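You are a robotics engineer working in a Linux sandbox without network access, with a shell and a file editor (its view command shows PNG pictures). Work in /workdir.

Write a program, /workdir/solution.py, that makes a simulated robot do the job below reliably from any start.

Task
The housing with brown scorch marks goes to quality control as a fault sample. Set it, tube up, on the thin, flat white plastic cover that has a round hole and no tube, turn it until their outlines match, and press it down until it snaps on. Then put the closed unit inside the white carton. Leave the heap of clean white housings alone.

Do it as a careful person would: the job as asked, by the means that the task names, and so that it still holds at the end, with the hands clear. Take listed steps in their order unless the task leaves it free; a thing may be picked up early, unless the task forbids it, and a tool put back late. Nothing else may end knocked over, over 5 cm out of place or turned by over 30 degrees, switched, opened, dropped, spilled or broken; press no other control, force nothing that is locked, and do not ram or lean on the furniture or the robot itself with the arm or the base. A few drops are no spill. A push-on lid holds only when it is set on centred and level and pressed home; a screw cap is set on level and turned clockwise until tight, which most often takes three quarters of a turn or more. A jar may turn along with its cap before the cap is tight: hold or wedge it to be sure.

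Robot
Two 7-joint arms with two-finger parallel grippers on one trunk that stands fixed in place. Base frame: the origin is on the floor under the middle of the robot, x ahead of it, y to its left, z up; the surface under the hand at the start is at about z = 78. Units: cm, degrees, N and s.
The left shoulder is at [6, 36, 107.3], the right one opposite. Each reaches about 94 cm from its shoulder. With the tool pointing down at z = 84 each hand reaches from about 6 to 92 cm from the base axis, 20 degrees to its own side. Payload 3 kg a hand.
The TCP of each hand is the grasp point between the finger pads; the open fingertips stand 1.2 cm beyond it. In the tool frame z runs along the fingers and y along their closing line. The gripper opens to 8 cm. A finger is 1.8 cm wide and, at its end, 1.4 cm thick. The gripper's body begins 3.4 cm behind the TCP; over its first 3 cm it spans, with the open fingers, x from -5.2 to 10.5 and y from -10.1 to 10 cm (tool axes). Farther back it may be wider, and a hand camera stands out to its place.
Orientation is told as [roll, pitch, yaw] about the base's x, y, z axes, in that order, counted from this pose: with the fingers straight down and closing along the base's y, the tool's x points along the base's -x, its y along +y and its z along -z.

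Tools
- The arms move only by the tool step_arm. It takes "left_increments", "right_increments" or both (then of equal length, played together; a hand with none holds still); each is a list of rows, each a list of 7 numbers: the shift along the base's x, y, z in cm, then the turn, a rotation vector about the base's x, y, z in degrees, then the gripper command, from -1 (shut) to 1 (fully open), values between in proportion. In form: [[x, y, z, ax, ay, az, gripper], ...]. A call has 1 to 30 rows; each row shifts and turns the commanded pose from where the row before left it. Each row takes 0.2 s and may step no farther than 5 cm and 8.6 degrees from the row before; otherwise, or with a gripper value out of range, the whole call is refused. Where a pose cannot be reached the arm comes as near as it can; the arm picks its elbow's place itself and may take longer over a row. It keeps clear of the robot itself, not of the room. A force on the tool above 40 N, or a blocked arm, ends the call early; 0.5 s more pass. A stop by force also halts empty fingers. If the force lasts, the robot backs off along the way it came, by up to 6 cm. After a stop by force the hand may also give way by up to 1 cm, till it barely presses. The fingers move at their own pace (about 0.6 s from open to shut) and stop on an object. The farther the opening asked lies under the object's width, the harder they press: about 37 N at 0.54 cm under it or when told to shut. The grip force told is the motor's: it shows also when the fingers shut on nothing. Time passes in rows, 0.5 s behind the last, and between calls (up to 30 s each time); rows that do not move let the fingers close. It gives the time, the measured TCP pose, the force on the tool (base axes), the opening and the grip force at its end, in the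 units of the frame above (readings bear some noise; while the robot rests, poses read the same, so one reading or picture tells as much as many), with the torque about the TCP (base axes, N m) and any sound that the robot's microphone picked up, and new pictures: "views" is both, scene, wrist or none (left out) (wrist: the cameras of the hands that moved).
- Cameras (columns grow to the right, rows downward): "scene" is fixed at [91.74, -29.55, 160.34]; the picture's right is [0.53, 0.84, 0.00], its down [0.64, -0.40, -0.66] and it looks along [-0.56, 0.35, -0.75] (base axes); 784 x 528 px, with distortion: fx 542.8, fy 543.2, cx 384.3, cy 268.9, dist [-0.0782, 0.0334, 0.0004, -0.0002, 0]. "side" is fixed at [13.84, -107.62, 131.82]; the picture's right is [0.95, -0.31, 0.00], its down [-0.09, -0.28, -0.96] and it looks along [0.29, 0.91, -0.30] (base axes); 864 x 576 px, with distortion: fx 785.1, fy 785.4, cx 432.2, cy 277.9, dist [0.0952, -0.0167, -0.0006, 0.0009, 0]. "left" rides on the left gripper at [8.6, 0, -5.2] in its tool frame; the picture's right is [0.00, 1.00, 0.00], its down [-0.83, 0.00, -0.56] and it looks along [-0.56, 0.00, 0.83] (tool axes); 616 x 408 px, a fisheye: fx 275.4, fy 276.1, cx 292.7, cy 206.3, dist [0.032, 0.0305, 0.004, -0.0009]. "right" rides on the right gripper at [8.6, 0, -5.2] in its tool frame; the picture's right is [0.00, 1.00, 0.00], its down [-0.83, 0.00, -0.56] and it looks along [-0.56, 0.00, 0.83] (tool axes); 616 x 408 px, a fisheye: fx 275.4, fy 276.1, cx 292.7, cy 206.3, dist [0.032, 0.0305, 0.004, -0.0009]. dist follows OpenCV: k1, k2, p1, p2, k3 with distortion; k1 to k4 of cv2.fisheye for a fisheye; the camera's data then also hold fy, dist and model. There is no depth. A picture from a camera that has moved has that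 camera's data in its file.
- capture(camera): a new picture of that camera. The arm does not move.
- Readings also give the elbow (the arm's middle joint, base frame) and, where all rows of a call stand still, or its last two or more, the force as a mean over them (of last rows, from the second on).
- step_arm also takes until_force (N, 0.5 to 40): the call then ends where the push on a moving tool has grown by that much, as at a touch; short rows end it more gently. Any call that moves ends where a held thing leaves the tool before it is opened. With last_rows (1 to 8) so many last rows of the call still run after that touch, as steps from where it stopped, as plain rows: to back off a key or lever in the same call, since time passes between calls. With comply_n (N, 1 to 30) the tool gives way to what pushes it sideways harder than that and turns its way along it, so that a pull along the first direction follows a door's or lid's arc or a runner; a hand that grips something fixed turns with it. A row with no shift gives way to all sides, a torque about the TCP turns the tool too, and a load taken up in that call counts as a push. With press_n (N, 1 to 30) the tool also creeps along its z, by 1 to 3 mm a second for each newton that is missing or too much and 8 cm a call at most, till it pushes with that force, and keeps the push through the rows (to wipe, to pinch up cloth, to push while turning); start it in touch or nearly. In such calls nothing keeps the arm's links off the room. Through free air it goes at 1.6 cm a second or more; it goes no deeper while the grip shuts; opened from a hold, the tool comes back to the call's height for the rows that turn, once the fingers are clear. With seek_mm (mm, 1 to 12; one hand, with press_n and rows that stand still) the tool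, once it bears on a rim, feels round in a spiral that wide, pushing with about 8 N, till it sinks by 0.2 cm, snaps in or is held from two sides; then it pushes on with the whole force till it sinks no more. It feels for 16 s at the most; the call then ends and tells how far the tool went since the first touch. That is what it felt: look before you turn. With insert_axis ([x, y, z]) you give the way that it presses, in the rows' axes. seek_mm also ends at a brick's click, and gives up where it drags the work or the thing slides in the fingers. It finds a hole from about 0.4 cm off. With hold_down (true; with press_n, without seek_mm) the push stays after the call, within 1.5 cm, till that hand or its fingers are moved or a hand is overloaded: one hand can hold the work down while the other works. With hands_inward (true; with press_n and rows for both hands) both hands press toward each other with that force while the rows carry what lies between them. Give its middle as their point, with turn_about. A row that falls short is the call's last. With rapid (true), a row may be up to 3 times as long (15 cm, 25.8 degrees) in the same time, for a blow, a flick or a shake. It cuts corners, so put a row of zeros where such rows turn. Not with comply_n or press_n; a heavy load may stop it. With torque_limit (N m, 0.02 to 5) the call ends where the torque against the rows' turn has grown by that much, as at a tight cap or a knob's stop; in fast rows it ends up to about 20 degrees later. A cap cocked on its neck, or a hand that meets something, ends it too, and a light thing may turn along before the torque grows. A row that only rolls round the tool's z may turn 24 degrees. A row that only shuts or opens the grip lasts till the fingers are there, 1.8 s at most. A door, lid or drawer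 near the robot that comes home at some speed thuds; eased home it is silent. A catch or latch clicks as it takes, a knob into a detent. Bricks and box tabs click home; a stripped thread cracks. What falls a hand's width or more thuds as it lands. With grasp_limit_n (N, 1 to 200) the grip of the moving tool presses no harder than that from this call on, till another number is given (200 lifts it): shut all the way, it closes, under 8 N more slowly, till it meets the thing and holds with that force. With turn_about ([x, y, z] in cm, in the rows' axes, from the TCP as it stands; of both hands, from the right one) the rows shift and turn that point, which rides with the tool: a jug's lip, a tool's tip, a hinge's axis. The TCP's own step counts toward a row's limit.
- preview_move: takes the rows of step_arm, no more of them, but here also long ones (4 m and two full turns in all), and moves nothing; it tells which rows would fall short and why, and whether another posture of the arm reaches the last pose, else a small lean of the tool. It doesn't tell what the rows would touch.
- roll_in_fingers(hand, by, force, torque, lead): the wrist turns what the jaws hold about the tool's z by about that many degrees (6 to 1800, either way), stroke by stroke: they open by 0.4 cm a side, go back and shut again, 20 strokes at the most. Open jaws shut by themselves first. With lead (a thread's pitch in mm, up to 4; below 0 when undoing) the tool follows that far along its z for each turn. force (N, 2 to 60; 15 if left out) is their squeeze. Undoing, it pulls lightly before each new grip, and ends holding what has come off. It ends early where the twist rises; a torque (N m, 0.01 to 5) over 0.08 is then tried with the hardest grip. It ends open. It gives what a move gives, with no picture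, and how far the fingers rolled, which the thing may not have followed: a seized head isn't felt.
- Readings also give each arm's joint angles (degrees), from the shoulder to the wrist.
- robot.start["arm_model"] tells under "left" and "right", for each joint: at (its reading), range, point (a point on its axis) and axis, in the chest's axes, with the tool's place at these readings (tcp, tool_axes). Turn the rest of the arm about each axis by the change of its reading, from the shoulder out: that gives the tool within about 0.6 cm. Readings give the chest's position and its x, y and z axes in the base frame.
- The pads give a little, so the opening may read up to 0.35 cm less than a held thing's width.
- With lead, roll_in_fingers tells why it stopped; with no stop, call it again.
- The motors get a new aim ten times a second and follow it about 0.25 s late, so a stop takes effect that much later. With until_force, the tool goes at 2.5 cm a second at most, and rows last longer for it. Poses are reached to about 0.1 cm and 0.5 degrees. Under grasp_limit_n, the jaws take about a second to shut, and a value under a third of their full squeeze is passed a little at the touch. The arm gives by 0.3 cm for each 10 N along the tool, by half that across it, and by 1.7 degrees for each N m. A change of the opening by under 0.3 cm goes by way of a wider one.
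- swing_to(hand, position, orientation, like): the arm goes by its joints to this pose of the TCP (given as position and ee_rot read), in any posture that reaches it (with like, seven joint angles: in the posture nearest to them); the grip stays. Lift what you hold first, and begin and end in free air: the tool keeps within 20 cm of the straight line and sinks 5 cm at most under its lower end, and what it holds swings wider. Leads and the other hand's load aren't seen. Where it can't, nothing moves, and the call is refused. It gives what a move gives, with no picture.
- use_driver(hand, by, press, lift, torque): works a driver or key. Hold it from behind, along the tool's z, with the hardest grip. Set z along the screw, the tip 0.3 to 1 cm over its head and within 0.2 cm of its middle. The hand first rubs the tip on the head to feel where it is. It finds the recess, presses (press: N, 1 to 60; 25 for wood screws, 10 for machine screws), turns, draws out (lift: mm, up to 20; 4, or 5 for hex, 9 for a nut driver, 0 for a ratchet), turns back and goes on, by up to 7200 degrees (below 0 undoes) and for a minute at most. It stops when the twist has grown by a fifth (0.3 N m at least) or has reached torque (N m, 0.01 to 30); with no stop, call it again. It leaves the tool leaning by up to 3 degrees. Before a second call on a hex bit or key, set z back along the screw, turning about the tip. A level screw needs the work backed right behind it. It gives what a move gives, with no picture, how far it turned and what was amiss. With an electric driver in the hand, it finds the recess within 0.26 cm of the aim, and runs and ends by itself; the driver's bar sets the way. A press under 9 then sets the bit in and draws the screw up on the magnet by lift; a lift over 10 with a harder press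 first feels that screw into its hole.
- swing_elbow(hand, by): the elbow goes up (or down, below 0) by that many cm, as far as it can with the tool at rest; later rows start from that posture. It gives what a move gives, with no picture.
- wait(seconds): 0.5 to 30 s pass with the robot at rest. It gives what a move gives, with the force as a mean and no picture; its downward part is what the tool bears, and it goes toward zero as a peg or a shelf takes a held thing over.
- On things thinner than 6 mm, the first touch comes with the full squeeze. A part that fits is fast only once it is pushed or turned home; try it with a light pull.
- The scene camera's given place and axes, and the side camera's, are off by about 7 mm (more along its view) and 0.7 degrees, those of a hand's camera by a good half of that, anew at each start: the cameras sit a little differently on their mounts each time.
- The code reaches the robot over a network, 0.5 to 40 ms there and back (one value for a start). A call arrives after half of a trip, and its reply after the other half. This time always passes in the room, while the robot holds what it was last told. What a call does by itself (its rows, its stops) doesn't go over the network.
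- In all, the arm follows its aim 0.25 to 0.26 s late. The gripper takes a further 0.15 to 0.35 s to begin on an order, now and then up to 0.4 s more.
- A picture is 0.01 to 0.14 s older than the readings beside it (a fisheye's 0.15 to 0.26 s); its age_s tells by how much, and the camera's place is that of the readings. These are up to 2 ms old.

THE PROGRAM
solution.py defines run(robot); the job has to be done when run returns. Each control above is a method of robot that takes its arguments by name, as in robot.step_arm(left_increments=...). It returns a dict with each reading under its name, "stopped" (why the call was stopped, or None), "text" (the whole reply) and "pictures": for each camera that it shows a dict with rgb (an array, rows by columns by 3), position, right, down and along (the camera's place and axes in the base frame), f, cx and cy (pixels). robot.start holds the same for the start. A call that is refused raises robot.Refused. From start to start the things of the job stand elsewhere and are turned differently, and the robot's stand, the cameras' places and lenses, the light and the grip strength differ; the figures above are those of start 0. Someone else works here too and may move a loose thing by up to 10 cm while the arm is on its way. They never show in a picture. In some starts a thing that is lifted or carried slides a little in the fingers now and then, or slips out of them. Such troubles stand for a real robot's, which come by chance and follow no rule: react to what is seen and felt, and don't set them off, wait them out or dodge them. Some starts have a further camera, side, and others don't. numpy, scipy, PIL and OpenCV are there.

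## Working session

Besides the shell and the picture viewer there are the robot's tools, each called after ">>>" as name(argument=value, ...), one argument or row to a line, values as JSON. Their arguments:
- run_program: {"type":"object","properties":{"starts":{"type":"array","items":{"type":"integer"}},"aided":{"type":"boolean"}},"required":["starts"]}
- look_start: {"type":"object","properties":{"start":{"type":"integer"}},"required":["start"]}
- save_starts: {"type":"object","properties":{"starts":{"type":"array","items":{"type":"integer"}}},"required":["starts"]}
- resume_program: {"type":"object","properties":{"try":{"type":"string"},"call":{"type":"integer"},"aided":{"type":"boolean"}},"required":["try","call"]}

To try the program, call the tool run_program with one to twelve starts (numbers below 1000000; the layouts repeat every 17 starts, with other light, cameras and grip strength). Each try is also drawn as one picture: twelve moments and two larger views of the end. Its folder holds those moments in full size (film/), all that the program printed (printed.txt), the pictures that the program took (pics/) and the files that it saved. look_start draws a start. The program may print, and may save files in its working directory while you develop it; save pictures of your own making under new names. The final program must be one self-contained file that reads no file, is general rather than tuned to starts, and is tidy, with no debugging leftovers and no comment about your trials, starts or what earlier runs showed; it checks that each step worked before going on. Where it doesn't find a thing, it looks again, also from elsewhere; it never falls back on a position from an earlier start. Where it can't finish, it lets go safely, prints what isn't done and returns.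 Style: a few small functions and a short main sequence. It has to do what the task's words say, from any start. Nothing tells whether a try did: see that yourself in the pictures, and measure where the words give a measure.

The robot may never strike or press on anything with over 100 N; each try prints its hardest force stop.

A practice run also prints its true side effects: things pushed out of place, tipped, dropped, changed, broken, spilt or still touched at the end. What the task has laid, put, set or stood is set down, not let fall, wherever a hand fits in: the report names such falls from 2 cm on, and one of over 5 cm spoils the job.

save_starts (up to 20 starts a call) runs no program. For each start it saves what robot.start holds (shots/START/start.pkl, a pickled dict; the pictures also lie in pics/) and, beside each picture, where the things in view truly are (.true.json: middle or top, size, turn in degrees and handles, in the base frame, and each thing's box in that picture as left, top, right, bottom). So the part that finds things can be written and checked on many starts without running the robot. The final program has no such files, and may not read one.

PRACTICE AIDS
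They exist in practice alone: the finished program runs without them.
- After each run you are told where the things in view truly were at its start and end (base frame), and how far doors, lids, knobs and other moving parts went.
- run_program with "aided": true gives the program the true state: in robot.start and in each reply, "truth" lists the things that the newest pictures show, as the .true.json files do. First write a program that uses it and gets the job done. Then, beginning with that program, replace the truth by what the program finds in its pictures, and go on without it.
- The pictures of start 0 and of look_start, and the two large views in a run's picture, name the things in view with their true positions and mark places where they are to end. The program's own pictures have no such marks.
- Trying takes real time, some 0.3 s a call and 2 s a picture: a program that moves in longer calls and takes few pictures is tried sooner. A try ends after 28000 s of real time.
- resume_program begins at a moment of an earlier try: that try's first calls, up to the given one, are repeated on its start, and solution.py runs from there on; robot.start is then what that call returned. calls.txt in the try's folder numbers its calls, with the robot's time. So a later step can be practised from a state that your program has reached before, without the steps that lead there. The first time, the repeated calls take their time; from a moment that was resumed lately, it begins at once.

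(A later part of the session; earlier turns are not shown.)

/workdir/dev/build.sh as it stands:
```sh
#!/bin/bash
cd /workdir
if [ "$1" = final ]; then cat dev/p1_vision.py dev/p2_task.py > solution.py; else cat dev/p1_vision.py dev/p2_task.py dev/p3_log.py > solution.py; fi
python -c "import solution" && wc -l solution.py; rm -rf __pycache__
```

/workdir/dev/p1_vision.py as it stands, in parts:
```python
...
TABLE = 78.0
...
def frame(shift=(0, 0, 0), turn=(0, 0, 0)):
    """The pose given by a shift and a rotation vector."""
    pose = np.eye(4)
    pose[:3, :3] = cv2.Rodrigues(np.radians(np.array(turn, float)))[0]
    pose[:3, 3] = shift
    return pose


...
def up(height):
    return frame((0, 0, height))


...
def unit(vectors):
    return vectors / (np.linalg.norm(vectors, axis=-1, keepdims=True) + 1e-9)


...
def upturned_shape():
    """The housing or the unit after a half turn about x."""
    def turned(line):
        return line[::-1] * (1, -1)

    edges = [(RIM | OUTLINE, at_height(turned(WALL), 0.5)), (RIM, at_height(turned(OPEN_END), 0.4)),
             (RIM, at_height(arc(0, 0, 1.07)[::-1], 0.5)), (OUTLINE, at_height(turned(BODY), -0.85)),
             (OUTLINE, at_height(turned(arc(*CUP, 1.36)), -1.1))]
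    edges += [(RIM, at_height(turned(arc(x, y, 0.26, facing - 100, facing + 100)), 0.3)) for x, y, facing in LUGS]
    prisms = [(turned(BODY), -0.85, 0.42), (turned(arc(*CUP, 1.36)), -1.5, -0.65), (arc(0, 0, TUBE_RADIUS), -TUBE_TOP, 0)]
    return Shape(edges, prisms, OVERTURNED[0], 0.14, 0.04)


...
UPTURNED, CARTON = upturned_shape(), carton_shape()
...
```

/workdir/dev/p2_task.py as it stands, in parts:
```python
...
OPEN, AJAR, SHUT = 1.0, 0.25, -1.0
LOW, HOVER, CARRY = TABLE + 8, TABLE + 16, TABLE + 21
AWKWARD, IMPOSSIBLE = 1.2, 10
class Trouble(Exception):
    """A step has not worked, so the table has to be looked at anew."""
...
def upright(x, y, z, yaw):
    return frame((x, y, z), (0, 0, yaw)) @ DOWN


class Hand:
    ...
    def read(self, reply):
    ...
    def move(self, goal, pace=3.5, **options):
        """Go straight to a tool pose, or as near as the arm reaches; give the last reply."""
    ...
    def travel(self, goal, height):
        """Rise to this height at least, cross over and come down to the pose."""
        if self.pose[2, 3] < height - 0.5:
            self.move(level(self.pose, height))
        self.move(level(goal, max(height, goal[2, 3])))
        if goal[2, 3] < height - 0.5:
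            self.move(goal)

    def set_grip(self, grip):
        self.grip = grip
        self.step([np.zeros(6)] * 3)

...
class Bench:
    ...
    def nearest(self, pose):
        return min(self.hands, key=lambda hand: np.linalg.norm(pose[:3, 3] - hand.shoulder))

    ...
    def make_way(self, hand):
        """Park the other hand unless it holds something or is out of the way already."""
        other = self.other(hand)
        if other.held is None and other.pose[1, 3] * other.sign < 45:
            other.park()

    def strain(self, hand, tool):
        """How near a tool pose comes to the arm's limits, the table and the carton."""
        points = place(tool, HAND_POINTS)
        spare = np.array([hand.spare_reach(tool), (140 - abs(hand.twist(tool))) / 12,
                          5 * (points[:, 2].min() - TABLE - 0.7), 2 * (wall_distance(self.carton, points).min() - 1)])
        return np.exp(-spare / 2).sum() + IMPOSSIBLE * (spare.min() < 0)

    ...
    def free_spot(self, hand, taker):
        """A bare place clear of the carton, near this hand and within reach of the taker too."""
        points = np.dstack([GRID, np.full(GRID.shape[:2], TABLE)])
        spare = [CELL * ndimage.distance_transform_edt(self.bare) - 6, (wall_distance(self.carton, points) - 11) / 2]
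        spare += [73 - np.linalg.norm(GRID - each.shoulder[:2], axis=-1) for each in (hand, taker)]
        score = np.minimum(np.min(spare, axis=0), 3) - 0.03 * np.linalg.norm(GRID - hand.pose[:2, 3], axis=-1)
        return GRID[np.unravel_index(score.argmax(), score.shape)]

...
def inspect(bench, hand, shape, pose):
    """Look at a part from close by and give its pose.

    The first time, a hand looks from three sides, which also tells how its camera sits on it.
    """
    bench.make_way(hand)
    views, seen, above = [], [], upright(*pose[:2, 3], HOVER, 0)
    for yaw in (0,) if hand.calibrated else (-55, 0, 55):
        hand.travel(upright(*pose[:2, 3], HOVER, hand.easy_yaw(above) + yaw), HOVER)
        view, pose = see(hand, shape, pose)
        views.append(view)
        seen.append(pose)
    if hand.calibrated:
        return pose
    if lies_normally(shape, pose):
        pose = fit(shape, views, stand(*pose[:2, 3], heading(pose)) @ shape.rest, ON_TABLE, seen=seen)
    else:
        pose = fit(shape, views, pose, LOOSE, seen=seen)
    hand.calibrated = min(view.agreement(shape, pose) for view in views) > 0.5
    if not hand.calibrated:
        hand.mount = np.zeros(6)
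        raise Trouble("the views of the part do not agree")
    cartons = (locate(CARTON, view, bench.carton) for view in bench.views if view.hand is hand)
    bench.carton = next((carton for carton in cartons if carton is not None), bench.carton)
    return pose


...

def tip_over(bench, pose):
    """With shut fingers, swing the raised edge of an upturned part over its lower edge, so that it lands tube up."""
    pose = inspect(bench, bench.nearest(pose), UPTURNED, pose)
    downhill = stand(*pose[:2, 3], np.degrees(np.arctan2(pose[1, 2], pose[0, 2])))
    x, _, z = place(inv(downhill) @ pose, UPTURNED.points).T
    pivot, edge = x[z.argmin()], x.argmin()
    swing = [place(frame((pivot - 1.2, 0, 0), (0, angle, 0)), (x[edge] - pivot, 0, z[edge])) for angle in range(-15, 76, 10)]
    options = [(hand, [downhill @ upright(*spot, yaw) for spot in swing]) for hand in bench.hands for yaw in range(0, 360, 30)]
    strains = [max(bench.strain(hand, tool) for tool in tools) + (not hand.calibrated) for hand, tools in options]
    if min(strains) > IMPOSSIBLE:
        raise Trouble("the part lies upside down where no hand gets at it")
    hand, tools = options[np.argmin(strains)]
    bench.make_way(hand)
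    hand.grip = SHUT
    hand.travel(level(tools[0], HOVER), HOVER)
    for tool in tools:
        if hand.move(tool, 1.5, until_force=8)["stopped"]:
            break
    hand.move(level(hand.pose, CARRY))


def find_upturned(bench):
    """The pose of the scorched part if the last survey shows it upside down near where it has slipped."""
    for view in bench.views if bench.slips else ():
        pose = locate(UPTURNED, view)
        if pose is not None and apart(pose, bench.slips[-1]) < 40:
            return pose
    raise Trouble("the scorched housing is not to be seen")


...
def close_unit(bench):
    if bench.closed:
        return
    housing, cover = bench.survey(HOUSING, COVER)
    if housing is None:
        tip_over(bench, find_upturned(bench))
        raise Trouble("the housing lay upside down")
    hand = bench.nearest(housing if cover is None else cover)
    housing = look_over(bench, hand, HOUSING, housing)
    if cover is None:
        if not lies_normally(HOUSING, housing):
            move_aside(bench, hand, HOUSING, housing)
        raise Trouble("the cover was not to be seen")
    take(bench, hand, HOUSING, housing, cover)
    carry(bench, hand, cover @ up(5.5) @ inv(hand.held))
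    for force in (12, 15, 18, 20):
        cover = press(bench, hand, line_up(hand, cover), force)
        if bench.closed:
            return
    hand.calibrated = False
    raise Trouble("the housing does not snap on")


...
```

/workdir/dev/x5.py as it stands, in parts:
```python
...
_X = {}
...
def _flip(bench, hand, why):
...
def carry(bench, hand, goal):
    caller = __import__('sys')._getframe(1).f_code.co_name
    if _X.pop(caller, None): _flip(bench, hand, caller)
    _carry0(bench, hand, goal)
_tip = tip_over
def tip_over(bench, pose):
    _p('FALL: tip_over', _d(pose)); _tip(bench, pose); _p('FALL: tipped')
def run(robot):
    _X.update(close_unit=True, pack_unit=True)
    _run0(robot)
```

View /tmp/a.png

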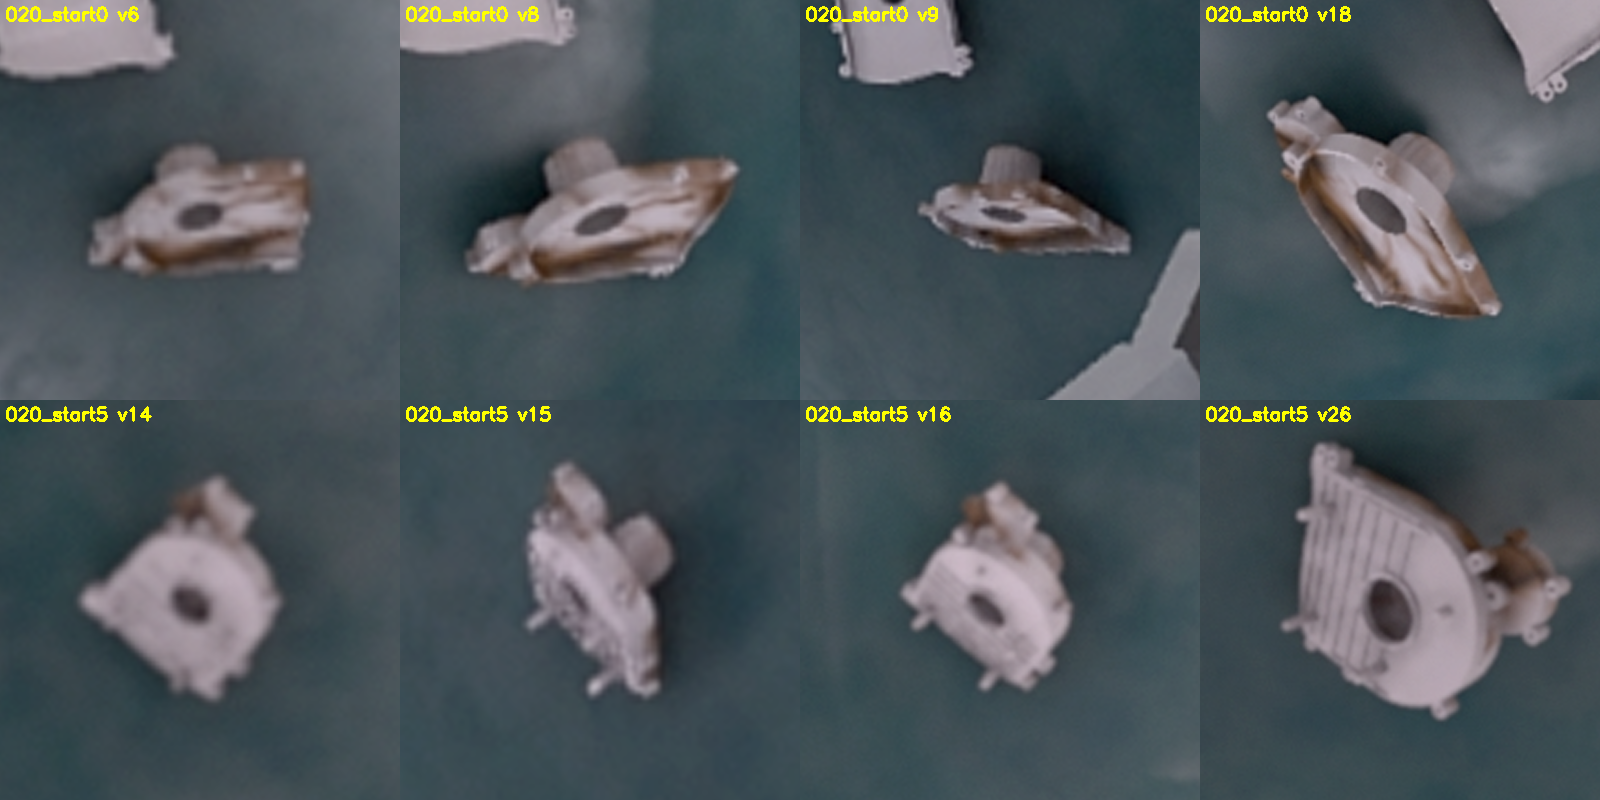

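```bash
cd /workdir; python - <<'E'
p='dev/p2_task.py'; s=open(p).read()
def rep(a,b):
    global s
    assert s.count(a)==1,(a,s.count(a)); s=s.replace(a,b)
old=s[s.index('def tip_over'):s.index('def find_upturned')]
rep(old,'''def turn_over(bench, pose):
    """Pinch the raised edge of the upturned unit, swing it tube up and lay it on a free spot."""
    def leaning(spot, way, lean, yaw):
        return frame(spot, (0, 0, way)) @ frame(turn=(0, lean, 0)) @ upright(0, 0, 0, yaw)

    pose = inspect(bench, bench.nearest(pose), UPTURNED, pose)
    downhill = np.degrees(np.arctan2(pose[1, 2], pose[0, 2]))
    edge = pose[:3, 3] + 2.8 * unit((0, 0, 1) - pose[2, 2] * pose[:3, 2])
    pinches = [(hand, leaning(edge, downhill, lean, yaw), yaw)
               for hand in bench.hands for lean in (-35, -20, -5) for yaw in (-90, 90)]
    hand, tool, yaw = min(pinches, key=lambda pinch: bench.strain(*pinch[:2]) - 5 * pinch[1][2, 2])
    if bench.strain(hand, tool) > IMPOSSIBLE:
        raise Trouble("the unit lies upside down where no hand gets at it")
    bench.make_way(hand)
    hand.grip = AJAR
    hand.travel(tool @ up(-4), HOVER)
    hand.move(tool, 1.5, until_force=8)
    hand.set_grip(SHUT)
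    hand.set_grip(SHUT)
    spot = (*bench.free_spot(hand, hand), TABLE + 6.5)
    tool = min((leaning(spot, way, 50, yaw) for way in range(0, 360, 10)), key=lambda tool: bench.strain(hand, tool))
    hand.travel(tool, TABLE + 11)
    hand.set_grip(AJAR)
    hand.move(tool @ up(-5), 1.5)


''')
rep('''        tip_over(bench, find_upturned(bench))
        raise Trouble("the housing lay upside down")
''','''        raise Trouble("the scorched housing is not to be seen")
''')
rep('tip_over(bench, pose)','turn_over(bench, pose)')
rep('''"""The pose of the scorched part if the last survey shows it upside down near where it has slipped."""''','''"""The pose of the unit if the last survey shows it upside down near where it has slipped."""''')
rep('''            return pose
    raise Trouble("the scorched housing is not to be seen")''','''            return pose
    raise Trouble("the unit is not to be seen")''')
open(p,'w').write(s)
p='dev/p1_vision.py'; s=open(p).read()
rep('"""The housing or the unit after a half turn about x."""','"""The closed unit after a half turn about x."""')
open(p,'w').write(s)
p='dev/x5.py'; s=open(p).read()
s=s.replace('tip_over','turn_over').replace('close_unit=True, ','')
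open(p,'w').write(s)
E
dev/build.sh; cat dev/x5.py >> solution.py
```

```text
1048 solution.py
```

>>> run_program(
  starts=[5,8,1,9],
  aided=true,
)

```text
start 5: the program ran to its end; ended at 253 s after 145 calls; force stops 0; side effects: none; picture: runs/021_start5/film.png
truly, at the start (base frame, cm): plastic cover middle [54.2, -23.2, 78.9], turned -22.0 degrees; white carton middle [52.1, 21.7, 82.6], turned 1.0 degrees; carton top flap middle [51.6, 33.6, 89.7], turned to -6.0 degrees (shut 90.0, open -6.0); steel pin middle [73.4, 12.6, 78.6], turned 57.0 degrees; bench scale tare button middle [75.4, 45.5, 79.9], slid to -0.0 (shut 0.0, open 0.2); steel pin middle [74.6, 12.6, 78.6], turned 13.0 degrees; steel pin middle [74.7, 11.9, 78.9], turned 166.0 degrees; steel pin middle [73.7, 11.1, 78.6], turned -159.0 degrees; carton end flap middle [37.7, 20.6, 79.1], turned to 11.0 degrees (shut 90.0, open 12.0); steel pin middle [73.3, 10.6, 78.6], turned -131.0 degrees; steel pin middle [76.2, 12.2, 78.8], turned -13.0 degrees; steel pin middle [75.4, 11.5, 78.6], turned -163.0 degrees; steel pin middle [76.3, 12.3, 78.6], turned -118.0 degrees; steel pin middle [74.9, 10.4, 78.8], turned 151.0 degrees; steel pin middle [73.6, 9.7, 78.6], turned 87.0 degrees; carton side flap middle [38.7, 10.6, 82.1], turned to 14.0 degrees (shut 90.0, open 14.0)
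truly, at the end (base frame, cm): plastic cover middle [50.4, 20.5, 79.1], turned 56.0 degrees; white carton middle [52.1, 21.7, 82.6], turned 1.0 degrees; carton top flap middle [51.6, 33.6, 89.7], turned to -6.0 degrees (shut 90.0, open -6.0); scorched housing middle [49.5, 19.8, 81.6], turned 56.0 degrees; carton side flap middle [38.7, 10.6, 82.1], turned to 14.0 degrees (shut 90.0, open 14.0); carton end flap middle [37.7, 20.6, 79.1], turned to 10.9 degrees (shut 90.0, open 12.0); steel pin middle [73.4, 12.6, 78.6], turned 57.0 degrees; steel pin middle [73.3, 10.6, 78.6], turned -131.0 degrees; steel pin middle [73.7, 11.1, 78.6], turned -159.0 degrees; steel pin middle [73.6, 9.7, 78.6], turned 87.0 degrees; steel pin middle [74.6, 12.6, 78.6], turned 13.0 degrees; steel pin middle [74.7, 11.9, 78.9], turned 166.0 degrees; steel pin middle [73.4, 7.8, 78.6], turned 7.0 degrees; steel pin middle [74.9, 10.4, 78.8], turned 151.0 degrees; steel pin middle [73.8, 7.9, 78.6], turned 2.0 degrees; steel pin middle [75.0, 10.6, 78.6], turned -146.0 degrees
truly, parts that move: carton top flap turns from 90 (shut) to -6 (open) degrees: -6 at the start, -6 to -6 on the way, -6 at the end; bench scale tare button slides from 0 (shut) to 2 (open) mm: -0 at the start, -0 to -0 on the way, -0 at the end; carton end flap turns from 90 (shut) to 12 (open) degrees: 11 at the start, 10.9 to 11 on the way, 10.9 at the end; carton side flap turns from 90 (shut) to 14 (open) degrees: 14 at the start, 14 to 14 on the way, 14 at the end
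Setback: the tube is not between the fingers.
Setback: the tube is not between the fingers.
Done: the closed unit lies in the carton.

start 8: the program ran to its end; ended at 274 s after 162 calls; force stops 0; side effects: none; picture: runs/021_start8/film.png
truly, at the start (base frame, cm): plastic cover middle [60.4, -39.9, 78.9], turned 173.0 degrees; white carton middle [54.8, 29.4, 82.6], turned 36.0 degrees; carton side flap middle [50.1, 12.6, 82.1], turned to 14.0 degrees (shut 90.0, open 14.0); steel pin middle [73.4, 12.6, 78.6], turned 57.0 degrees; steel pin middle [74.7, 11.9, 78.9], turned 166.0 degrees; steel pin middle [73.7, 11.1, 78.6], turned -159.0 degrees; steel pin middle [73.3, 10.6, 78.6], turned -131.0 degrees; steel pin middle [74.9, 10.4, 78.8], turned 151.0 degrees; steel pin middle [73.6, 9.7, 78.6], turned 87.0 degrees; steel pin middle [76.2, 12.2, 78.8], turned -13.0 degrees; steel pin middle [75.0, 10.6, 78.6], turned -146.0 degrees; steel pin middle [75.4, 11.5, 78.6], turned -163.0 degrees; steel pin middle [75.3, 8.9, 78.9], turned -6.0 degrees; steel pin middle [74.9, 9.8, 78.6], turned 32.0 degrees; steel pin middle [73.4, 7.8, 78.6], turned 7.0 degrees; steel pin middle [76.3, 12.3, 78.6], turned -118.0 degrees
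truly, at the end (base frame, cm): plastic cover middle [51.8, 28.0, 79.1], turned 176.0 degrees; white carton middle [54.8, 29.4, 82.6], turned 36.0 degrees; carton top flap middle [47.6, 38.9, 89.7], turned to -6.0 degrees (shut 90.0, open -6.0); scorched housing middle [52.8, 27.5, 81.6], turned 175.0 degrees; carton side flap middle [50.1, 12.6, 82.1], turned to 14.0 degrees (shut 90.0, open 14.0); carton end flap middle [43.6, 20.3, 79.1], turned to 10.9 degrees (shut 90.0, open 12.0); steel pin middle [73.4, 12.6, 78.6], turned 57.0 degrees; steel pin middle [73.7, 11.1, 78.6], turned -159.0 degrees; steel pin middle [74.7, 11.9, 78.9], turned 166.0 degrees; steel pin middle [73.3, 10.6, 78.6], turned -131.0 degrees; steel pin middle [73.6, 9.7, 78.6], turned 87.0 degrees; steel pin middle [75.4, 11.5, 78.6], turned -163.0 degrees; steel pin middle [76.2, 12.2, 78.8], turned -13.0 degrees; steel pin middle [74.9, 10.4, 78.8], turned 151.0 degrees; steel pin middle [75.0, 10.6, 78.6], turned -146.0 degrees; steel pin middle [76.3, 12.3, 78.6], turned -118.0 degrees
truly, parts that move: carton side flap turns from 90 (shut) to 14 (open) degrees: 14 at the start, 14 to 14 on the way, 14 at the end; carton top flap turns from 90 (shut) to -6 (open) degrees: -6 at the start, -6 to -6 on the way, -6 at the end; carton end flap turns from 90 (shut) to 12 (open) degrees: 11 at the start, 10.9 to 11 on the way, 10.9 at the end; bench scale tare button slides from 0 (shut) to 2 (open) mm: -0 at the start, -0 to -0 on the way, -0 at the end
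Setback: the tube is not between the fingers.
Setback: the tube is not between the fingers.
Done: the closed unit lies in the carton.

start 1: the program ran to its end; ended at 412 s after 241 calls; force stops 0; side effects: none; picture: runs/021_start1/film.png
truly, at the start (base frame, cm): plastic cover middle [67.6, -22.6, 78.9], turned 130.0 degrees; white carton middle [52.3, 45.9, 82.6], turned -67.0 degrees; carton top flap middle [63.2, 50.7, 89.7], turned to -6.0 degrees (shut 90.0, open -6.0); scorched housing middle [68.0, -0.3, 79.7], turned -90.0 degrees; carton side flap middle [37.1, 54.3, 82.1], turned to 14.0 degrees (shut 90.0, open 14.0)
truly, at the end (base frame, cm): plastic cover middle [51.0, 46.7, 79.1], turned -170.0 degrees; white carton middle [52.3, 45.9, 82.6], turned -67.0 degrees; carton top flap middle [63.2, 50.7, 89.7], turned to -6.0 degrees (shut 90.0, open -6.0); scorched housing middle [52.0, 46.5, 81.6], turned -168.0 degrees; carton side flap middle [37.1, 54.3, 82.1], turned to 14.0 degrees (shut 90.0, open 14.0); carton end flap middle [46.1, 58.9, 79.1], turned to 10.9 degrees (shut 90.0, open 12.0); bench scale tare button middle [75.4, 50.5, 79.9], slid to -0.0 (shut 0.0, open 0.2); bench scale middle [84.0, 56.0, 78.9], turned -90.0 degrees; sponge middle [80.0, 72.5, 79.6]; pin dish middle [75.0, 15.0, 78.7], turned -90.0 degrees
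truly, parts that move: carton top flap turns from 90 (shut) to -6 (open) degrees: -6 at the start, -6 to -6 on the way, -6 at the end; carton side flap turns from 90 (shut) to 14 (open) degrees: 14 at the start, 14 to 14 on the way, 14 at the end; carton end flap turns from 90 (shut) to 12 (open) degrees: 11 at the start, 10.9 to 11 on the way, 10.9 at the end; press ram slides from -1 (shut) to 47 (open) mm: -0 at the start, -0 to -0 on the way, -0 at the end; bench scale tare button slides from 0 (shut) to 2 (open) mm: -0 at the start, -0 to -0 on the way, -0 at the end
Setback: the tube is not between the fingers.
Setback: the part sits askew in the fingers.
Setback: the tube is not between the fingers.
Done: the closed unit lies in the carton.

start 9: the program ran to its end; ended at 208 s after 107 calls; force stops 0; side effects: none; picture: runs/021_start9/film.png
truly, at the start (base frame, cm): plastic cover middle [71.2, -22.6, 78.9], turned 160.0 degrees; white carton middle [37.7, 26.1, 82.6], turned -56.0 degrees; carton top flap middle [47.5, 32.9, 89.7], turned to -6.0 degrees (shut 90.0, open -6.0); scorched housing middle [53.0, -10.3, 79.7], turned -90.0 degrees; plastic housing middle [74.9, 18.2, 80.2], turned -56.0 degrees; pin dish middle [60.0, 5.0, 78.7], turned -90.0 degrees; bench scale tare button middle [60.4, 40.5, 79.9], slid to -0.0 (shut 0.0, open 0.2); plastic housing middle [71.8, 9.9, 79.7], turned -81.0 degrees; plastic housing middle [77.3, 24.5, 79.7], turned -150.0 degrees; plastic housing middle [77.5, 9.2, 81.8], turned 3.0 degrees; press ram middle [87.9, -12.0, 101.8], slid to -0.0 (shut -0.1, open 4.7); plastic housing middle [80.5, 15.0, 79.9], turned 123.0 degrees
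truly, at the end (base frame, cm): plastic cover middle [39.6, 28.4, 79.1], turned 16.0 degrees; white carton middle [37.7, 26.1, 82.6], turned -56.0 degrees; carton top flap middle [47.5, 32.9, 89.7], turned to -6.0 degrees (shut 90.0, open -6.0); scorched housing middle [38.5, 28.5, 81.6], turned 16.0 degrees; carton end flap middle [29.1, 37.7, 79.1], turned to 10.9 degrees (shut 90.0, open 12.0); carton side flap middle [21.1, 31.5, 82.1], turned to 14.0 degrees (shut 90.0, open 14.0); bench scale tare button middle [60.4, 40.5, 79.9], slid to -0.0 (shut 0.0, open 0.2); pin dish middle [60.0, 5.0, 78.7], turned -90.0 degrees; bench scale middle [69.0, 46.0, 78.9], turned -90.0 degrees; plastic housing middle [74.9, 18.2, 80.2], turned -56.0 degrees; plastic housing middle [77.3, 24.5, 79.7], turned -150.0 degrees; plastic housing middle [71.8, 9.9, 79.7], turned -81.0 degrees
truly, parts that move: carton top flap turns from 90 (shut) to -6 (open) degrees: -6 at the start, -6 to -6 on the way, -6 at the end; bench scale tare button slides from 0 (shut) to 2 (open) mm: -0 at the start, -0 to -0 on the way, -0 at the end; press ram slides from -1 (shut) to 47 (open) mm: -0 at the start, -0 to -0 on the way, -0 at the end; carton end flap turns from 90 (shut) to 12 (open) degrees: 11 at the start, 10.9 to 11 on the way, 10.9 at the end; carton side flap turns from 90 (shut) to 14 (open) degrees: 14 at the start, 14 to 14 on the way, 14 at the end; press lever turns from 0 (shut) to 128 (open) degrees: -0 at the start, -0 to -0 on the way, -0 at the end
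Setback: the tube is not between the fingers.
Done: the closed unit lies in the carton.
```

```bash
cd /workdir; dev/sum.sh 021; grep -n -B12 -A6 "askew" runs/021_start1/log.txt | cut -c1-150
python - <<'E'
p='dev/x5.py'; s=open(p).read()
s=s.replace("if _X.pop(caller, None): _flip(bench, hand, caller)","if _X.get(caller, 0) > 0: _X[caller] -= 1; _flip(bench, hand, caller)")
s=s.replace("pack_unit=True","pack_unit=5").replace("_tip(bench, pose);","_X['pack_unit'] = 0; _tip(bench, pose);").replace("* 14","* 15")
open(p,'w').write(s)
E
dev/build.sh; cat dev/x5.py >> solution.py
```

```text
start1 no-carton@v0 pick [80] Setback: the tube is not between the fingers. pick [140] Setback: the part sits askew in the fingers. down pick press press snap down pick [330] FALL pack_unit [66.89, 1.84, 97.31] [108.8, -31.2, -117.4] None [341] Setback: the tube is not between the fingers. pick down | hou0.56 cov0.73 car0.72 hol0.61 uni0.54
start5 pick press snap [104] FALL pack_unit [53.94, -14.43, 97.26] [-112.8, -7.1, 102.5] None [115] Setback: the tube is not between the fingers. pick [171] Setback: the tube is not between the fingers. pick down | car0.59 hou0.54 cov0.75 hol0.62 uni0.49
start8 pick slide@v6 -0.14,-0.08,-0.23 [-1.7 2.8 -4.7] press snap [103] FALL pack_unit [62.47, -39.0, 97.96] [-52.6, -56.3, 62.5] None [114] Setback: the tube is not between the fingers. pick [150] Setback: the tube is not between the fingers. pick down pick down | car0.66 hou0.61 cov0.83 hol0.72 uni0.59
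start9 pick press snap [104] FALL pack_unit [67.52, -18.4, 97.2] [149.3, -68.3, -118.3] None [116] Setback: the tube is not between the fingers. no-unit@v10 pick down | car0.66 hou0.62 cov0.84 hol0.73 uni0.58
24-[101] v8 r housing (67.13,-10.52,78.01) y-150.8 l0.1 0.74
25-[101] inspect [ 0.41  0.24 -0.29 -0.28  0.18  0.08] (67.13,-10.52,78.01) y-150.8 l0.1
26-[101] best_grasp right strain 0.02 lean 0 twist [17, -51] reach [12, 16]
27-[101] best_grasp right strain 0.02 lean 0 twist [17, -51] reach [12, 16]
28-[108] v9 r housing (67.12,-10.54,78.01) y-150.7 l0.1 0.75
29-[115] v10 r housing (67.12,-10.53,78.00) y-150.5 l0.1 0.79
30-[126] pick gap 2.49
31-[126]   carry 8.0 right [ 67. -11.  86.] turn 0
32-[128]   carry 8.0 right [ 68. -26.  88.] turn -67
33-[131] v11 hold [-0.05 -0.08  0.  ] [-1.1  0.7  6.4] 0.65
34-[131] v11 r cover (68.08,-23.44,79.74) y129.4 l12.8 0.86
35-[140] v12 hold [-0.  0.  0.] [-0. -0.  0.] 0.61
36:[140] ## Setback: the part sits askew in the fingers.
37-[143]   carry 8.0 right [ 68. -25.  86.] turn 0
38-[144]   carry 8.0 right [ 60. -33.  84.] turn 7
39-[150]    right [] stopped in row 15 (right hand): TOUCH [60.47, -32.52, 81.0] [0.3, -0.5, 0.3] 2.42
40-[154] set_down (60.50,-32.50,78.00) y130.0 l0.0
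41-[162] v14 r carton (52.74,45.37,77.99) y-67.3 l0.2 0.73
42-[162] v14 r housing (60.45,-32.82,77.99) y130.6 l0.1 0.56
1048 solution.py
```

>>> run_program(
  starts=[5,8,9],
  aided=true,
)

```text
start 5: the program ran to its end; ended at 1413 s after 462 calls; force stops 0; side effects: cover on the floor; housing was dropped, not set down; picture: runs/022_start5/film.png
truly, at the start (base frame, cm): plastic cover middle [54.2, -23.2, 78.9], turned -22.0 degrees; white carton middle [52.1, 21.7, 82.6], turned 1.0 degrees; carton top flap middle [51.6, 33.6, 89.7], turned to -6.0 degrees (shut 90.0, open -6.0); steel pin middle [73.4, 12.6, 78.6], turned 57.0 degrees; bench scale tare button middle [75.4, 45.5, 79.9], slid to -0.0 (shut 0.0, open 0.2); steel pin middle [74.6, 12.6, 78.6], turned 13.0 degrees; steel pin middle [74.7, 11.9, 78.9], turned 166.0 degrees; steel pin middle [73.7, 11.1, 78.6], turned -159.0 degrees; carton end flap middle [37.7, 20.6, 79.1], turned to 11.0 degrees (shut 90.0, open 12.0); steel pin middle [73.3, 10.6, 78.6], turned -131.0 degrees; steel pin middle [76.2, 12.2, 78.8], turned -13.0 degrees; steel pin middle [75.4, 11.5, 78.6], turned -163.0 degrees; steel pin middle [76.3, 12.3, 78.6], turned -118.0 degrees; steel pin middle [74.9, 10.4, 78.8], turned 151.0 degrees; steel pin middle [73.6, 9.7, 78.6], turned 87.0 degrees; carton side flap middle [38.7, 10.6, 82.1], turned to 14.0 degrees (shut 90.0, open 14.0)
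truly, at the end (base frame, cm): plastic cover middle [-5.3, -31.4, 0.9], turned 52.0 degrees; white carton middle [52.1, 21.7, 82.6], turned 1.0 degrees; carton top flap middle [51.6, 33.6, 89.7], turned to -6.0 degrees (shut 90.0, open -6.0); bench scale tare button middle [75.4, 45.5, 79.9], slid to -0.0 (shut 0.0, open 0.2)
truly, parts that move: carton top flap turns from 90 (shut) to -6 (open) degrees: -6 at the start, -6 to -6 on the way, -6 at the end; bench scale tare button slides from 0 (shut) to 2 (open) mm: -0 at the start, -0 to -0 on the way, -0 at the end; carton end flap turns from 90 (shut) to 12 (open) degrees: 11 at the start, 11 to 11 on the way, 11 at the end; carton side flap turns from 90 (shut) to 14 (open) degrees: 14 at the start, 14 to 14 on the way, 14 at the end; press ram slides from -1 (shut) to 47 (open) mm: -0 at the start, -0 to -0 on the way, -0 at the end
Setback: the tube is not between the fingers.
Setback: the tube is not between the fingers.
Setback: the unit is not to be seen.
Setback: the unit is not to be seen.
Setback: the unit is not to be seen.
Setback: the unit is not to be seen.
Setback: the unit is not to be seen.
Setback: the unit is not to be seen.
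Not done: the unit is closed, but not set down in the carton.

start 8: the program ran to its end; ended at 763 s after 377 calls; force stops 0; side effects: carton top flap was changed; housing was dropped, not set down; picture: runs/022_start8/film.png
truly, at the start (base frame, cm): plastic cover middle [60.4, -39.9, 78.9], turned 173.0 degrees; white carton middle [54.8, 29.4, 82.6], turned 36.0 degrees; carton side flap middle [50.1, 12.6, 82.1], turned to 14.0 degrees (shut 90.0, open 14.0); steel pin middle [73.4, 12.6, 78.6], turned 57.0 degrees; steel pin middle [74.7, 11.9, 78.9], turned 166.0 degrees; steel pin middle [73.7, 11.1, 78.6], turned -159.0 degrees; steel pin middle [73.3, 10.6, 78.6], turned -131.0 degrees; steel pin middle [74.9, 10.4, 78.8], turned 151.0 degrees; steel pin middle [73.6, 9.7, 78.6], turned 87.0 degrees; steel pin middle [76.2, 12.2, 78.8], turned -13.0 degrees; steel pin middle [75.0, 10.6, 78.6], turned -146.0 degrees; steel pin middle [75.4, 11.5, 78.6], turned -163.0 degrees; steel pin middle [75.3, 8.9, 78.9], turned -6.0 degrees; steel pin middle [74.9, 9.8, 78.6], turned 32.0 degrees; steel pin middle [73.4, 7.8, 78.6], turned 7.0 degrees; steel pin middle [76.3, 12.3, 78.6], turned -118.0 degrees
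truly, at the end (base frame, cm): plastic cover middle [56.0, 26.8, 79.1], turned -82.0 degrees; white carton middle [54.8, 29.4, 82.6], turned 36.0 degrees; carton top flap middle [47.9, 38.5, 89.7], turned to 5.5 degrees (shut 90.0, open -6.0); scorched housing middle [56.3, 27.9, 81.6], turned -82.0 degrees; carton side flap middle [50.1, 12.6, 82.1], turned to 14.0 degrees (shut 90.0, open 14.0); carton end flap middle [43.6, 20.3, 79.1], turned to 10.9 degrees (shut 90.0, open 12.0); steel pin middle [73.4, 12.6, 78.6], turned 57.0 degrees; bench scale tare button middle [75.4, 45.5, 79.9], slid to -0.0 (shut 0.0, open 0.2); steel pin middle [74.7, 11.9, 78.9], turned 166.0 degrees; steel pin middle [73.7, 11.1, 78.6], turned -159.0 degrees; steel pin middle [73.3, 10.6, 78.6], turned -131.0 degrees; steel pin middle [75.4, 11.5, 78.6], turned -163.0 degrees; steel pin middle [76.2, 12.2, 78.8], turned -13.0 degrees; steel pin middle [73.6, 9.7, 78.6], turned 87.0 degrees; steel pin middle [76.3, 12.3, 78.6], turned -118.0 degrees; steel pin middle [75.0, 10.6, 78.6], turned -146.0 degrees
truly, parts that move: carton side flap turns from 90 (shut) to 14 (open) degrees: 14 at the start, 14 to 14 on the way, 14 at the end; carton top flap turns from 90 (shut) to -6 (open) degrees: -6 at the start, -6 to 6 on the way, 5.5 at the end; bench scale tare button slides from 0 (shut) to 2 (open) mm: -0 at the start, -0 to -0 on the way, -0 at the end; lamp switch turns from -12 (shut) to 12 (open) degrees: 12 at the start, 12 to 12 on the way, 12 at the end; start button slides from 0 (shut) to 5 (open) mm: -0 at the start, -0 to -0 on the way, -0 at the end; mains switch turns from 0 (shut) to 90 (open) degrees: 90 at the start, 90 to 90 on the way, 90 at the end; stop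 button slides from 0 (shut) to 5 (open) mm: -0 at the start, -0 to -0 on the way, -0 at the end; speed dial turns from 0 (shut) to 90 (open) degrees: 0 at the start, 0 to 0 on the way, 0 at the end
Setback: the cover has been moved.
Setback: the tube is not between the fingers.
Setback: the tube is not between the fingers.
Setback: the tube is not between the fingers.
Setback: the tube is not between the fingers.
Setback: the tube is not between the fingers.
Setback: the tube is not between the fingers.
Done: the closed unit lies in the carton.

start 9: the program ran to its end; ended at 483 s after 182 calls; force stops 0; side effects: none; picture: runs/022_start9/film.png
truly, at the start (base frame, cm): plastic cover middle [71.2, -22.6, 78.9], turned 160.0 degrees; white carton middle [37.7, 26.1, 82.6], turned -56.0 degrees; carton top flap middle [47.5, 32.9, 89.7], turned to -6.0 degrees (shut 90.0, open -6.0); scorched housing middle [53.0, -10.3, 79.7], turned -90.0 degrees; plastic housing middle [74.9, 18.2, 80.2], turned -56.0 degrees; pin dish middle [60.0, 5.0, 78.7], turned -90.0 degrees; bench scale tare button middle [60.4, 40.5, 79.9], slid to -0.0 (shut 0.0, open 0.2); plastic housing middle [71.8, 9.9, 79.7], turned -81.0 degrees; plastic housing middle [77.3, 24.5, 79.7], turned -150.0 degrees; plastic housing middle [77.5, 9.2, 81.8], turned 3.0 degrees; press ram middle [87.9, -12.0, 101.8], slid to -0.0 (shut -0.1, open 4.7); plastic housing middle [80.5, 15.0, 79.9], turned 123.0 degrees
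truly, at the end (base frame, cm): plastic cover middle [39.3, 29.2, 79.1], turned 59.0 degrees; white carton middle [37.7, 26.1, 82.6], turned -56.0 degrees; carton top flap middle [47.5, 32.9, 89.7], turned to -6.0 degrees (shut 90.0, open -6.0); scorched housing middle [38.5, 28.5, 81.6], turned 59.0 degrees; carton end flap middle [29.1, 37.7, 79.1], turned to 10.9 degrees (shut 90.0, open 12.0); carton side flap middle [21.1, 31.5, 82.1], turned to 14.0 degrees (shut 90.0, open 14.0); bench scale tare button middle [60.4, 40.5, 79.9], slid to -0.0 (shut 0.0, open 0.2); pin dish middle [60.0, 5.0, 78.7], turned -90.0 degrees; bench scale middle [69.0, 46.0, 78.9], turned -90.0 degrees; plastic housing middle [74.9, 18.2, 80.2], turned -56.0 degrees; plastic housing middle [71.8, 9.9, 79.7], turned -81.0 degrees; plastic housing middle [77.3, 24.5, 79.7], turned -150.0 degrees
truly, parts that move: carton top flap turns from 90 (shut) to -6 (open) degrees: -6 at the start, -6 to -6 on the way, -6 at the end; bench scale tare button slides from 0 (shut) to 2 (open) mm: -0 at the start, -0 to -0 on the way, -0 at the end; press ram slides from -1 (shut) to 47 (open) mm: -0 at the start, -0 to -0 on the way, -0 at the end; carton end flap turns from 90 (shut) to 12 (open) degrees: 11 at the start, 10.9 to 11 on the way, 10.9 at the end; carton side flap turns from 90 (shut) to 14 (open) degrees: 14 at the start, 14 to 14 on the way, 14 at the end; press lever turns from 0 (shut) to 128 (open) degrees: -0 at the start, -0 to -0 on the way, -0 at the end; direction switch turns from 0 (shut) to 90 (open) degrees: 0 at the start, 0 to 0 on the way, 0 at the end; speed dial turns from 0 (shut) to 90 (open) degrees: 0 at the start, 0 to 0 on the way, 0 at the end
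Setback: the tube is not between the fingers.
Setback: the unit lay upside down.
Done: the closed unit lies in the carton.
```

```bash
cd /workdir; dev/sum.sh 022; echo; grep -n -B8 -A8 "has been moved" runs/022_start8/log.txt | cut -c1-150; echo; sed -n '/turn_over/,/set_down/p' runs/022_start9/log.txt | cut -c1-140 | head -16; echo; grep -n "FALL\|Setback\|stopped\|thud" runs/022_start8/log.txt runs/022_start5/log.txt | cut -c1-210
```

```text
start5 pick slide@v6 -0.1,0.05,-0.68 [0.6 0.9 3.6] press snap [106] FALL pack_unit [54.61, -14.57, 96.93] [-119.8, -3.3, 101.1] None [117] Setback: the tube is not between the fingers. pick [171] FALL pack_unit [48.25, -22.77, 98.3] [71.4, -43.8, -137.7] None [181] Setback: the tube is not between the fingers. no-unit@v16 no-unit@v17 no-unit@v18 no-unit@v19 no-unit@v20 no-unit@v21 no-unit@v22 no-unit@v23 no-unit@v24 no-unit@v25 no-unit@v26 no-unit@v27 no-upturned@v16 no-upturned@v17 no-upturned@v18 no-upturned@v19 no-upturned@v20 no-upturned@v21 no-upturned@v22 no-upturned@v23 no-upturned@v24 no-upturned@v25 no-upturned@v26 no-upturned@v27 [376] Setback: the unit is not to be seen. no-unit@v28 no-unit@v29 no-unit@v30 no-unit@v31 no-unit@v32 no-unit@v33 no-unit@v34 no-unit@v35 no-unit@v36 no-unit@v37 no-unit@v38 no-unit@v39 no-upturned@v28 no-upturned@v29 no-upturned@v30 no-upturned@v31 no-uptur | car0.69 hou0.53 cov0.75 hol0.51 uni0.49
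start8 pick slide@v6 -0.2,-0.14,-0.91 [-2.7 3.5 -6.4] press slide@v9 -0.18,-0.13,-0.44 [-1.7 3.1 2.5] press press slide@v16 0.25,0.18,0.15 [1.2 -1.4 2.5] no-cover@v16 [138] Setback: the cover has been moved. [152] Setback: the tube is not between the fingers. pick press snap [249] FALL pack_unit [62.42, -39.17, 97.78] [-70.4, -53.6, 80.1] None [261] Setback: the tube is not between the fingers. pick down pick [349] FALL pack_unit [51.54, -18.36, 98.01] [63.7, -60.9, -124.2] None [360] Setback: the tube is not between the fingers. pick [416] FALL pack_unit [65.0, 62.63, 98.17] [76.2, -12.5, -71.1] None [425] Setback: the tube is not between the fingers. no-unit@v40 pick [490] FALL pack_unit [52.54, 62.89, 98.12] [83.3, -52.2, -42.3] None [501] Setback: the tube is not between the fingers. no-unit@v45 no-unit@v46 pick [586] FALL pack_unit [66.54, 54.78, 97.49] [102.2, -24.3, -64.1] None [596] Set | car0.55 hou0.63 cov0.82 hol0.49 uni0.55
start9 pick press snap [97] FALL pack_unit [67.46, -19.11, 96.95] [162.0, -62.7, -130.8] None [108] Setback: the tube is not between the fingers. no-unit@v10 no-unit@v11 no-unit@v12 no-unit@v13 no-unit@v14 no-unit@v15 no-unit@v16 no-unit@v17 no-unit@v18 no-unit@v19 no-unit@v20 no-unit@v21 no-upturned@v10 no-upturned@v11 [341] FALL: turn_over (69.56,-2.14,81.61) y162.0 l42.6 [399] FALL: tipped [399] Setback: the unit lay upside down. pick down | car0.63 hou0.64 cov0.84 hol0.72 upt0.67 uni0.59

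33-[108] v13 hold [-0.02 -0.07 -0.04] [-0.8 -0.1 -1.2] 0.52
34-[108] v13 r cover (61.35,-40.00,79.70) y172.6 l12.8 0.86
35-[118] line_up [ 0.01 -0.02  0.77] [-0.3 -0.3 -0. ]
36-[124] v14 r cover (61.39,-39.89,79.69) y172.4 l12.8 0.90
37-[128] v15 hold [-0.04 -0.05  0.02] [-0.6  0.6  0. ] 0.55
38-[128] v15 r cover (61.39,-39.90,79.71) y172.4 l12.8 0.90
39-[138] v16 hold [0.25 0.18 0.15] [ 1.2 -1.4  2.5] 0.49
40-[138] v16 r cover None 
41:[138] ## Setback: the cover has been moved.
42-[146]   carry 8.0 right [ 63. -41.  86.] turn 0
43-[147]   carry 8.0 right [ 61. -51.  85.] turn 15
44-[152]    right [] stopped in row 10 (right hand): the held thing left the tool [60.72, -51.46, 83.17] [0.1, 0.5, -0.5] 0.0
45-[152] ## Setback: the tube is not between the fingers.
46-[166] v18 r carton (54.54,29.53,78.05) y36.8 l0.2 0.71
47-[166] v18 r housing (60.76,-51.32,77.99) y169.4 l0.0 0.63
48-[166] v18 r cover (61.46,-39.84,79.67) y172.5 l12.8 0.82
49-[166] best_grasp right strain 0.00 lean 0 twist [5] reach [22]

[341] FALL: turn_over (69.56,-2.14,81.61) y162.0 l42.6
[378] v22 r upturned (69.53,-2.03,81.59) y162.1 l42.3 0.67
[378] inspect [-0.22 -0.08  0.44 -0.2   0.03  0.05] (69.53,-2.03,81.59) y162.1 l42.3
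[399] FALL: tipped
[399] ## Setback: the unit lay upside down.
[412] v23 r carton (37.98,25.93,78.01) y-56.5 l0.2 0.80
[412] v23 r unit (63.81,-11.58,79.66) y-15.5 l12.8 0.59
[412] best_grasp left strain 0.02 lean 0 twist [-1] reach [9]
[424] v24 l unit (63.79,-11.42,79.56) y-15.1 l12.7 0.70
[429] v25 l unit (63.75,-11.44,79.50) y-15.0 l12.6 0.77
[434] v26 l unit (63.81,-11.45,79.51) y-15.2 l12.9 0.77
[434] inspect [ 0.    0.07 -0.16  0.01  0.04  0.08] (63.78,-11.42,79.66) y-15.1 l12.7
[434] best_grasp left strain 0.02 lean 0 twist [-1] reach [9]
[434] best_grasp left strain 0.02 lean 0 twist [-1] reach [9]
[441] v27 l unit (63.78,-11.42,79.67) y-15.0 l12.7 0.78
[447] v28 l unit (63.82,-11.43,79.66) y-14.8 l12.7 0.76

runs/022_start8/log.txt:22:[73]    right [] stopped in row 12 (right hand): TOUCH [61.98, -40.78, 83.41] [0.3, 0.1, 2.5] 2.42
runs/022_start8/log.txt:29:[97]    right [] stopped in row 12 (right hand): TOUCH [62.21, -40.7, 83.86] [1.0, 0.2, 1.1] 2.38
runs/022_start8/log.txt:41:[138] ## Setback: the cover has been moved.
runs/022_start8/log.txt:44:[152]    right [] stopped in row 10 (right hand): the held thing left the tool [60.72, -51.46, 83.17] [0.1, 0.5, -0.5] 0.0
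runs/022_start8/log.txt:45:[152] ## Setback: the tube is not between the fingers.
runs/022_start8/log.txt:64:[227]    right ['heard: snap'] stopped in row 10 (right hand): TOUCH [61.84, -40.48, 82.57] [0.2, -0.2, 1.8] 2.39
runs/022_start8/log.txt:70:[249] FALL pack_unit [62.42, -39.17, 97.78] [-70.4, -53.6, 80.1] None
runs/022_start8/log.txt:71:[261] ## Setback: the tube is not between the fingers.
runs/022_start8/log.txt:86:[304]    right [] stopped in row 6 (right hand): TOUCH [52.08, -18.91, 84.29] [0.2, 0.1, -0.5] 2.41
runs/022_start8/log.txt:98:[349] FALL pack_unit [51.54, -18.36, 98.01] [63.7, -60.9, -124.2] None
runs/022_start8/log.txt:99:[360] ## Setback: the tube is not between the fingers.
runs/022_start8/log.txt:112:[416] FALL pack_unit [65.0, 62.63, 98.17] [76.2, -12.5, -71.1] None
runs/022_start8/log.txt:113:[425] ## Setback: the tube is not between the fingers.
runs/022_start8/log.txt:127:[490] FALL pack_unit [52.54, 62.89, 98.12] [83.3, -52.2, -42.3] None
runs/022_start8/log.txt:128:[501] ## Setback: the tube is not between the fingers.
runs/022_start8/log.txt:143:[586] FALL pack_unit [66.54, 54.78, 97.49] [102.2, -24.3, -64.1] None
runs/022_start8/log.txt:144:[596] ## Setback: the tube is not between the fingers.
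runs/022_start8/log.txt:163:[755]    left [] stopped in row 13 (left hand): TOUCH [56.34, 28.47, 83.27] [0.3, 0.4, 1.2] 2.42
runs/022_start5/log.txt:22:[80]    right ['heard: snap'] stopped in row 11 (right hand): TOUCH [53.05, -22.12, 83.26] [-0.5, -0.2, 1.4] 2.39
runs/022_start5/log.txt:28:[106] FALL pack_unit [54.61, -14.57, 96.93] [-119.8, -3.3, 101.1] None
runs/022_start5/log.txt:29:[117] ## Setback: the tube is not between the fingers.
runs/022_start5/log.txt:44:[171] FALL pack_unit [48.25, -22.77, 98.3] [71.4, -43.8, -137.7] None
runs/022_start5/log.txt:45:[181] ## Setback: the tube is not between the fingers.
runs/022_start5/log.txt:71:[376] ## Setback: the unit is not to be seen.
runs/022_start5/log.txt:97:[553] ## Setback: the unit is not to be seen.
runs/022_start5/log.txt:123:[776] ## Setback: the unit is not to be seen.
runs/022_start5/log.txt:149:[995] ## Setback: the unit is not to be seen.
runs/022_start5/log.txt:175:[1211] ## Setback: the unit is not to be seen.
runs/022_start5/log.txt:201:[1412] ## Setback: the unit is not to be seen.
```

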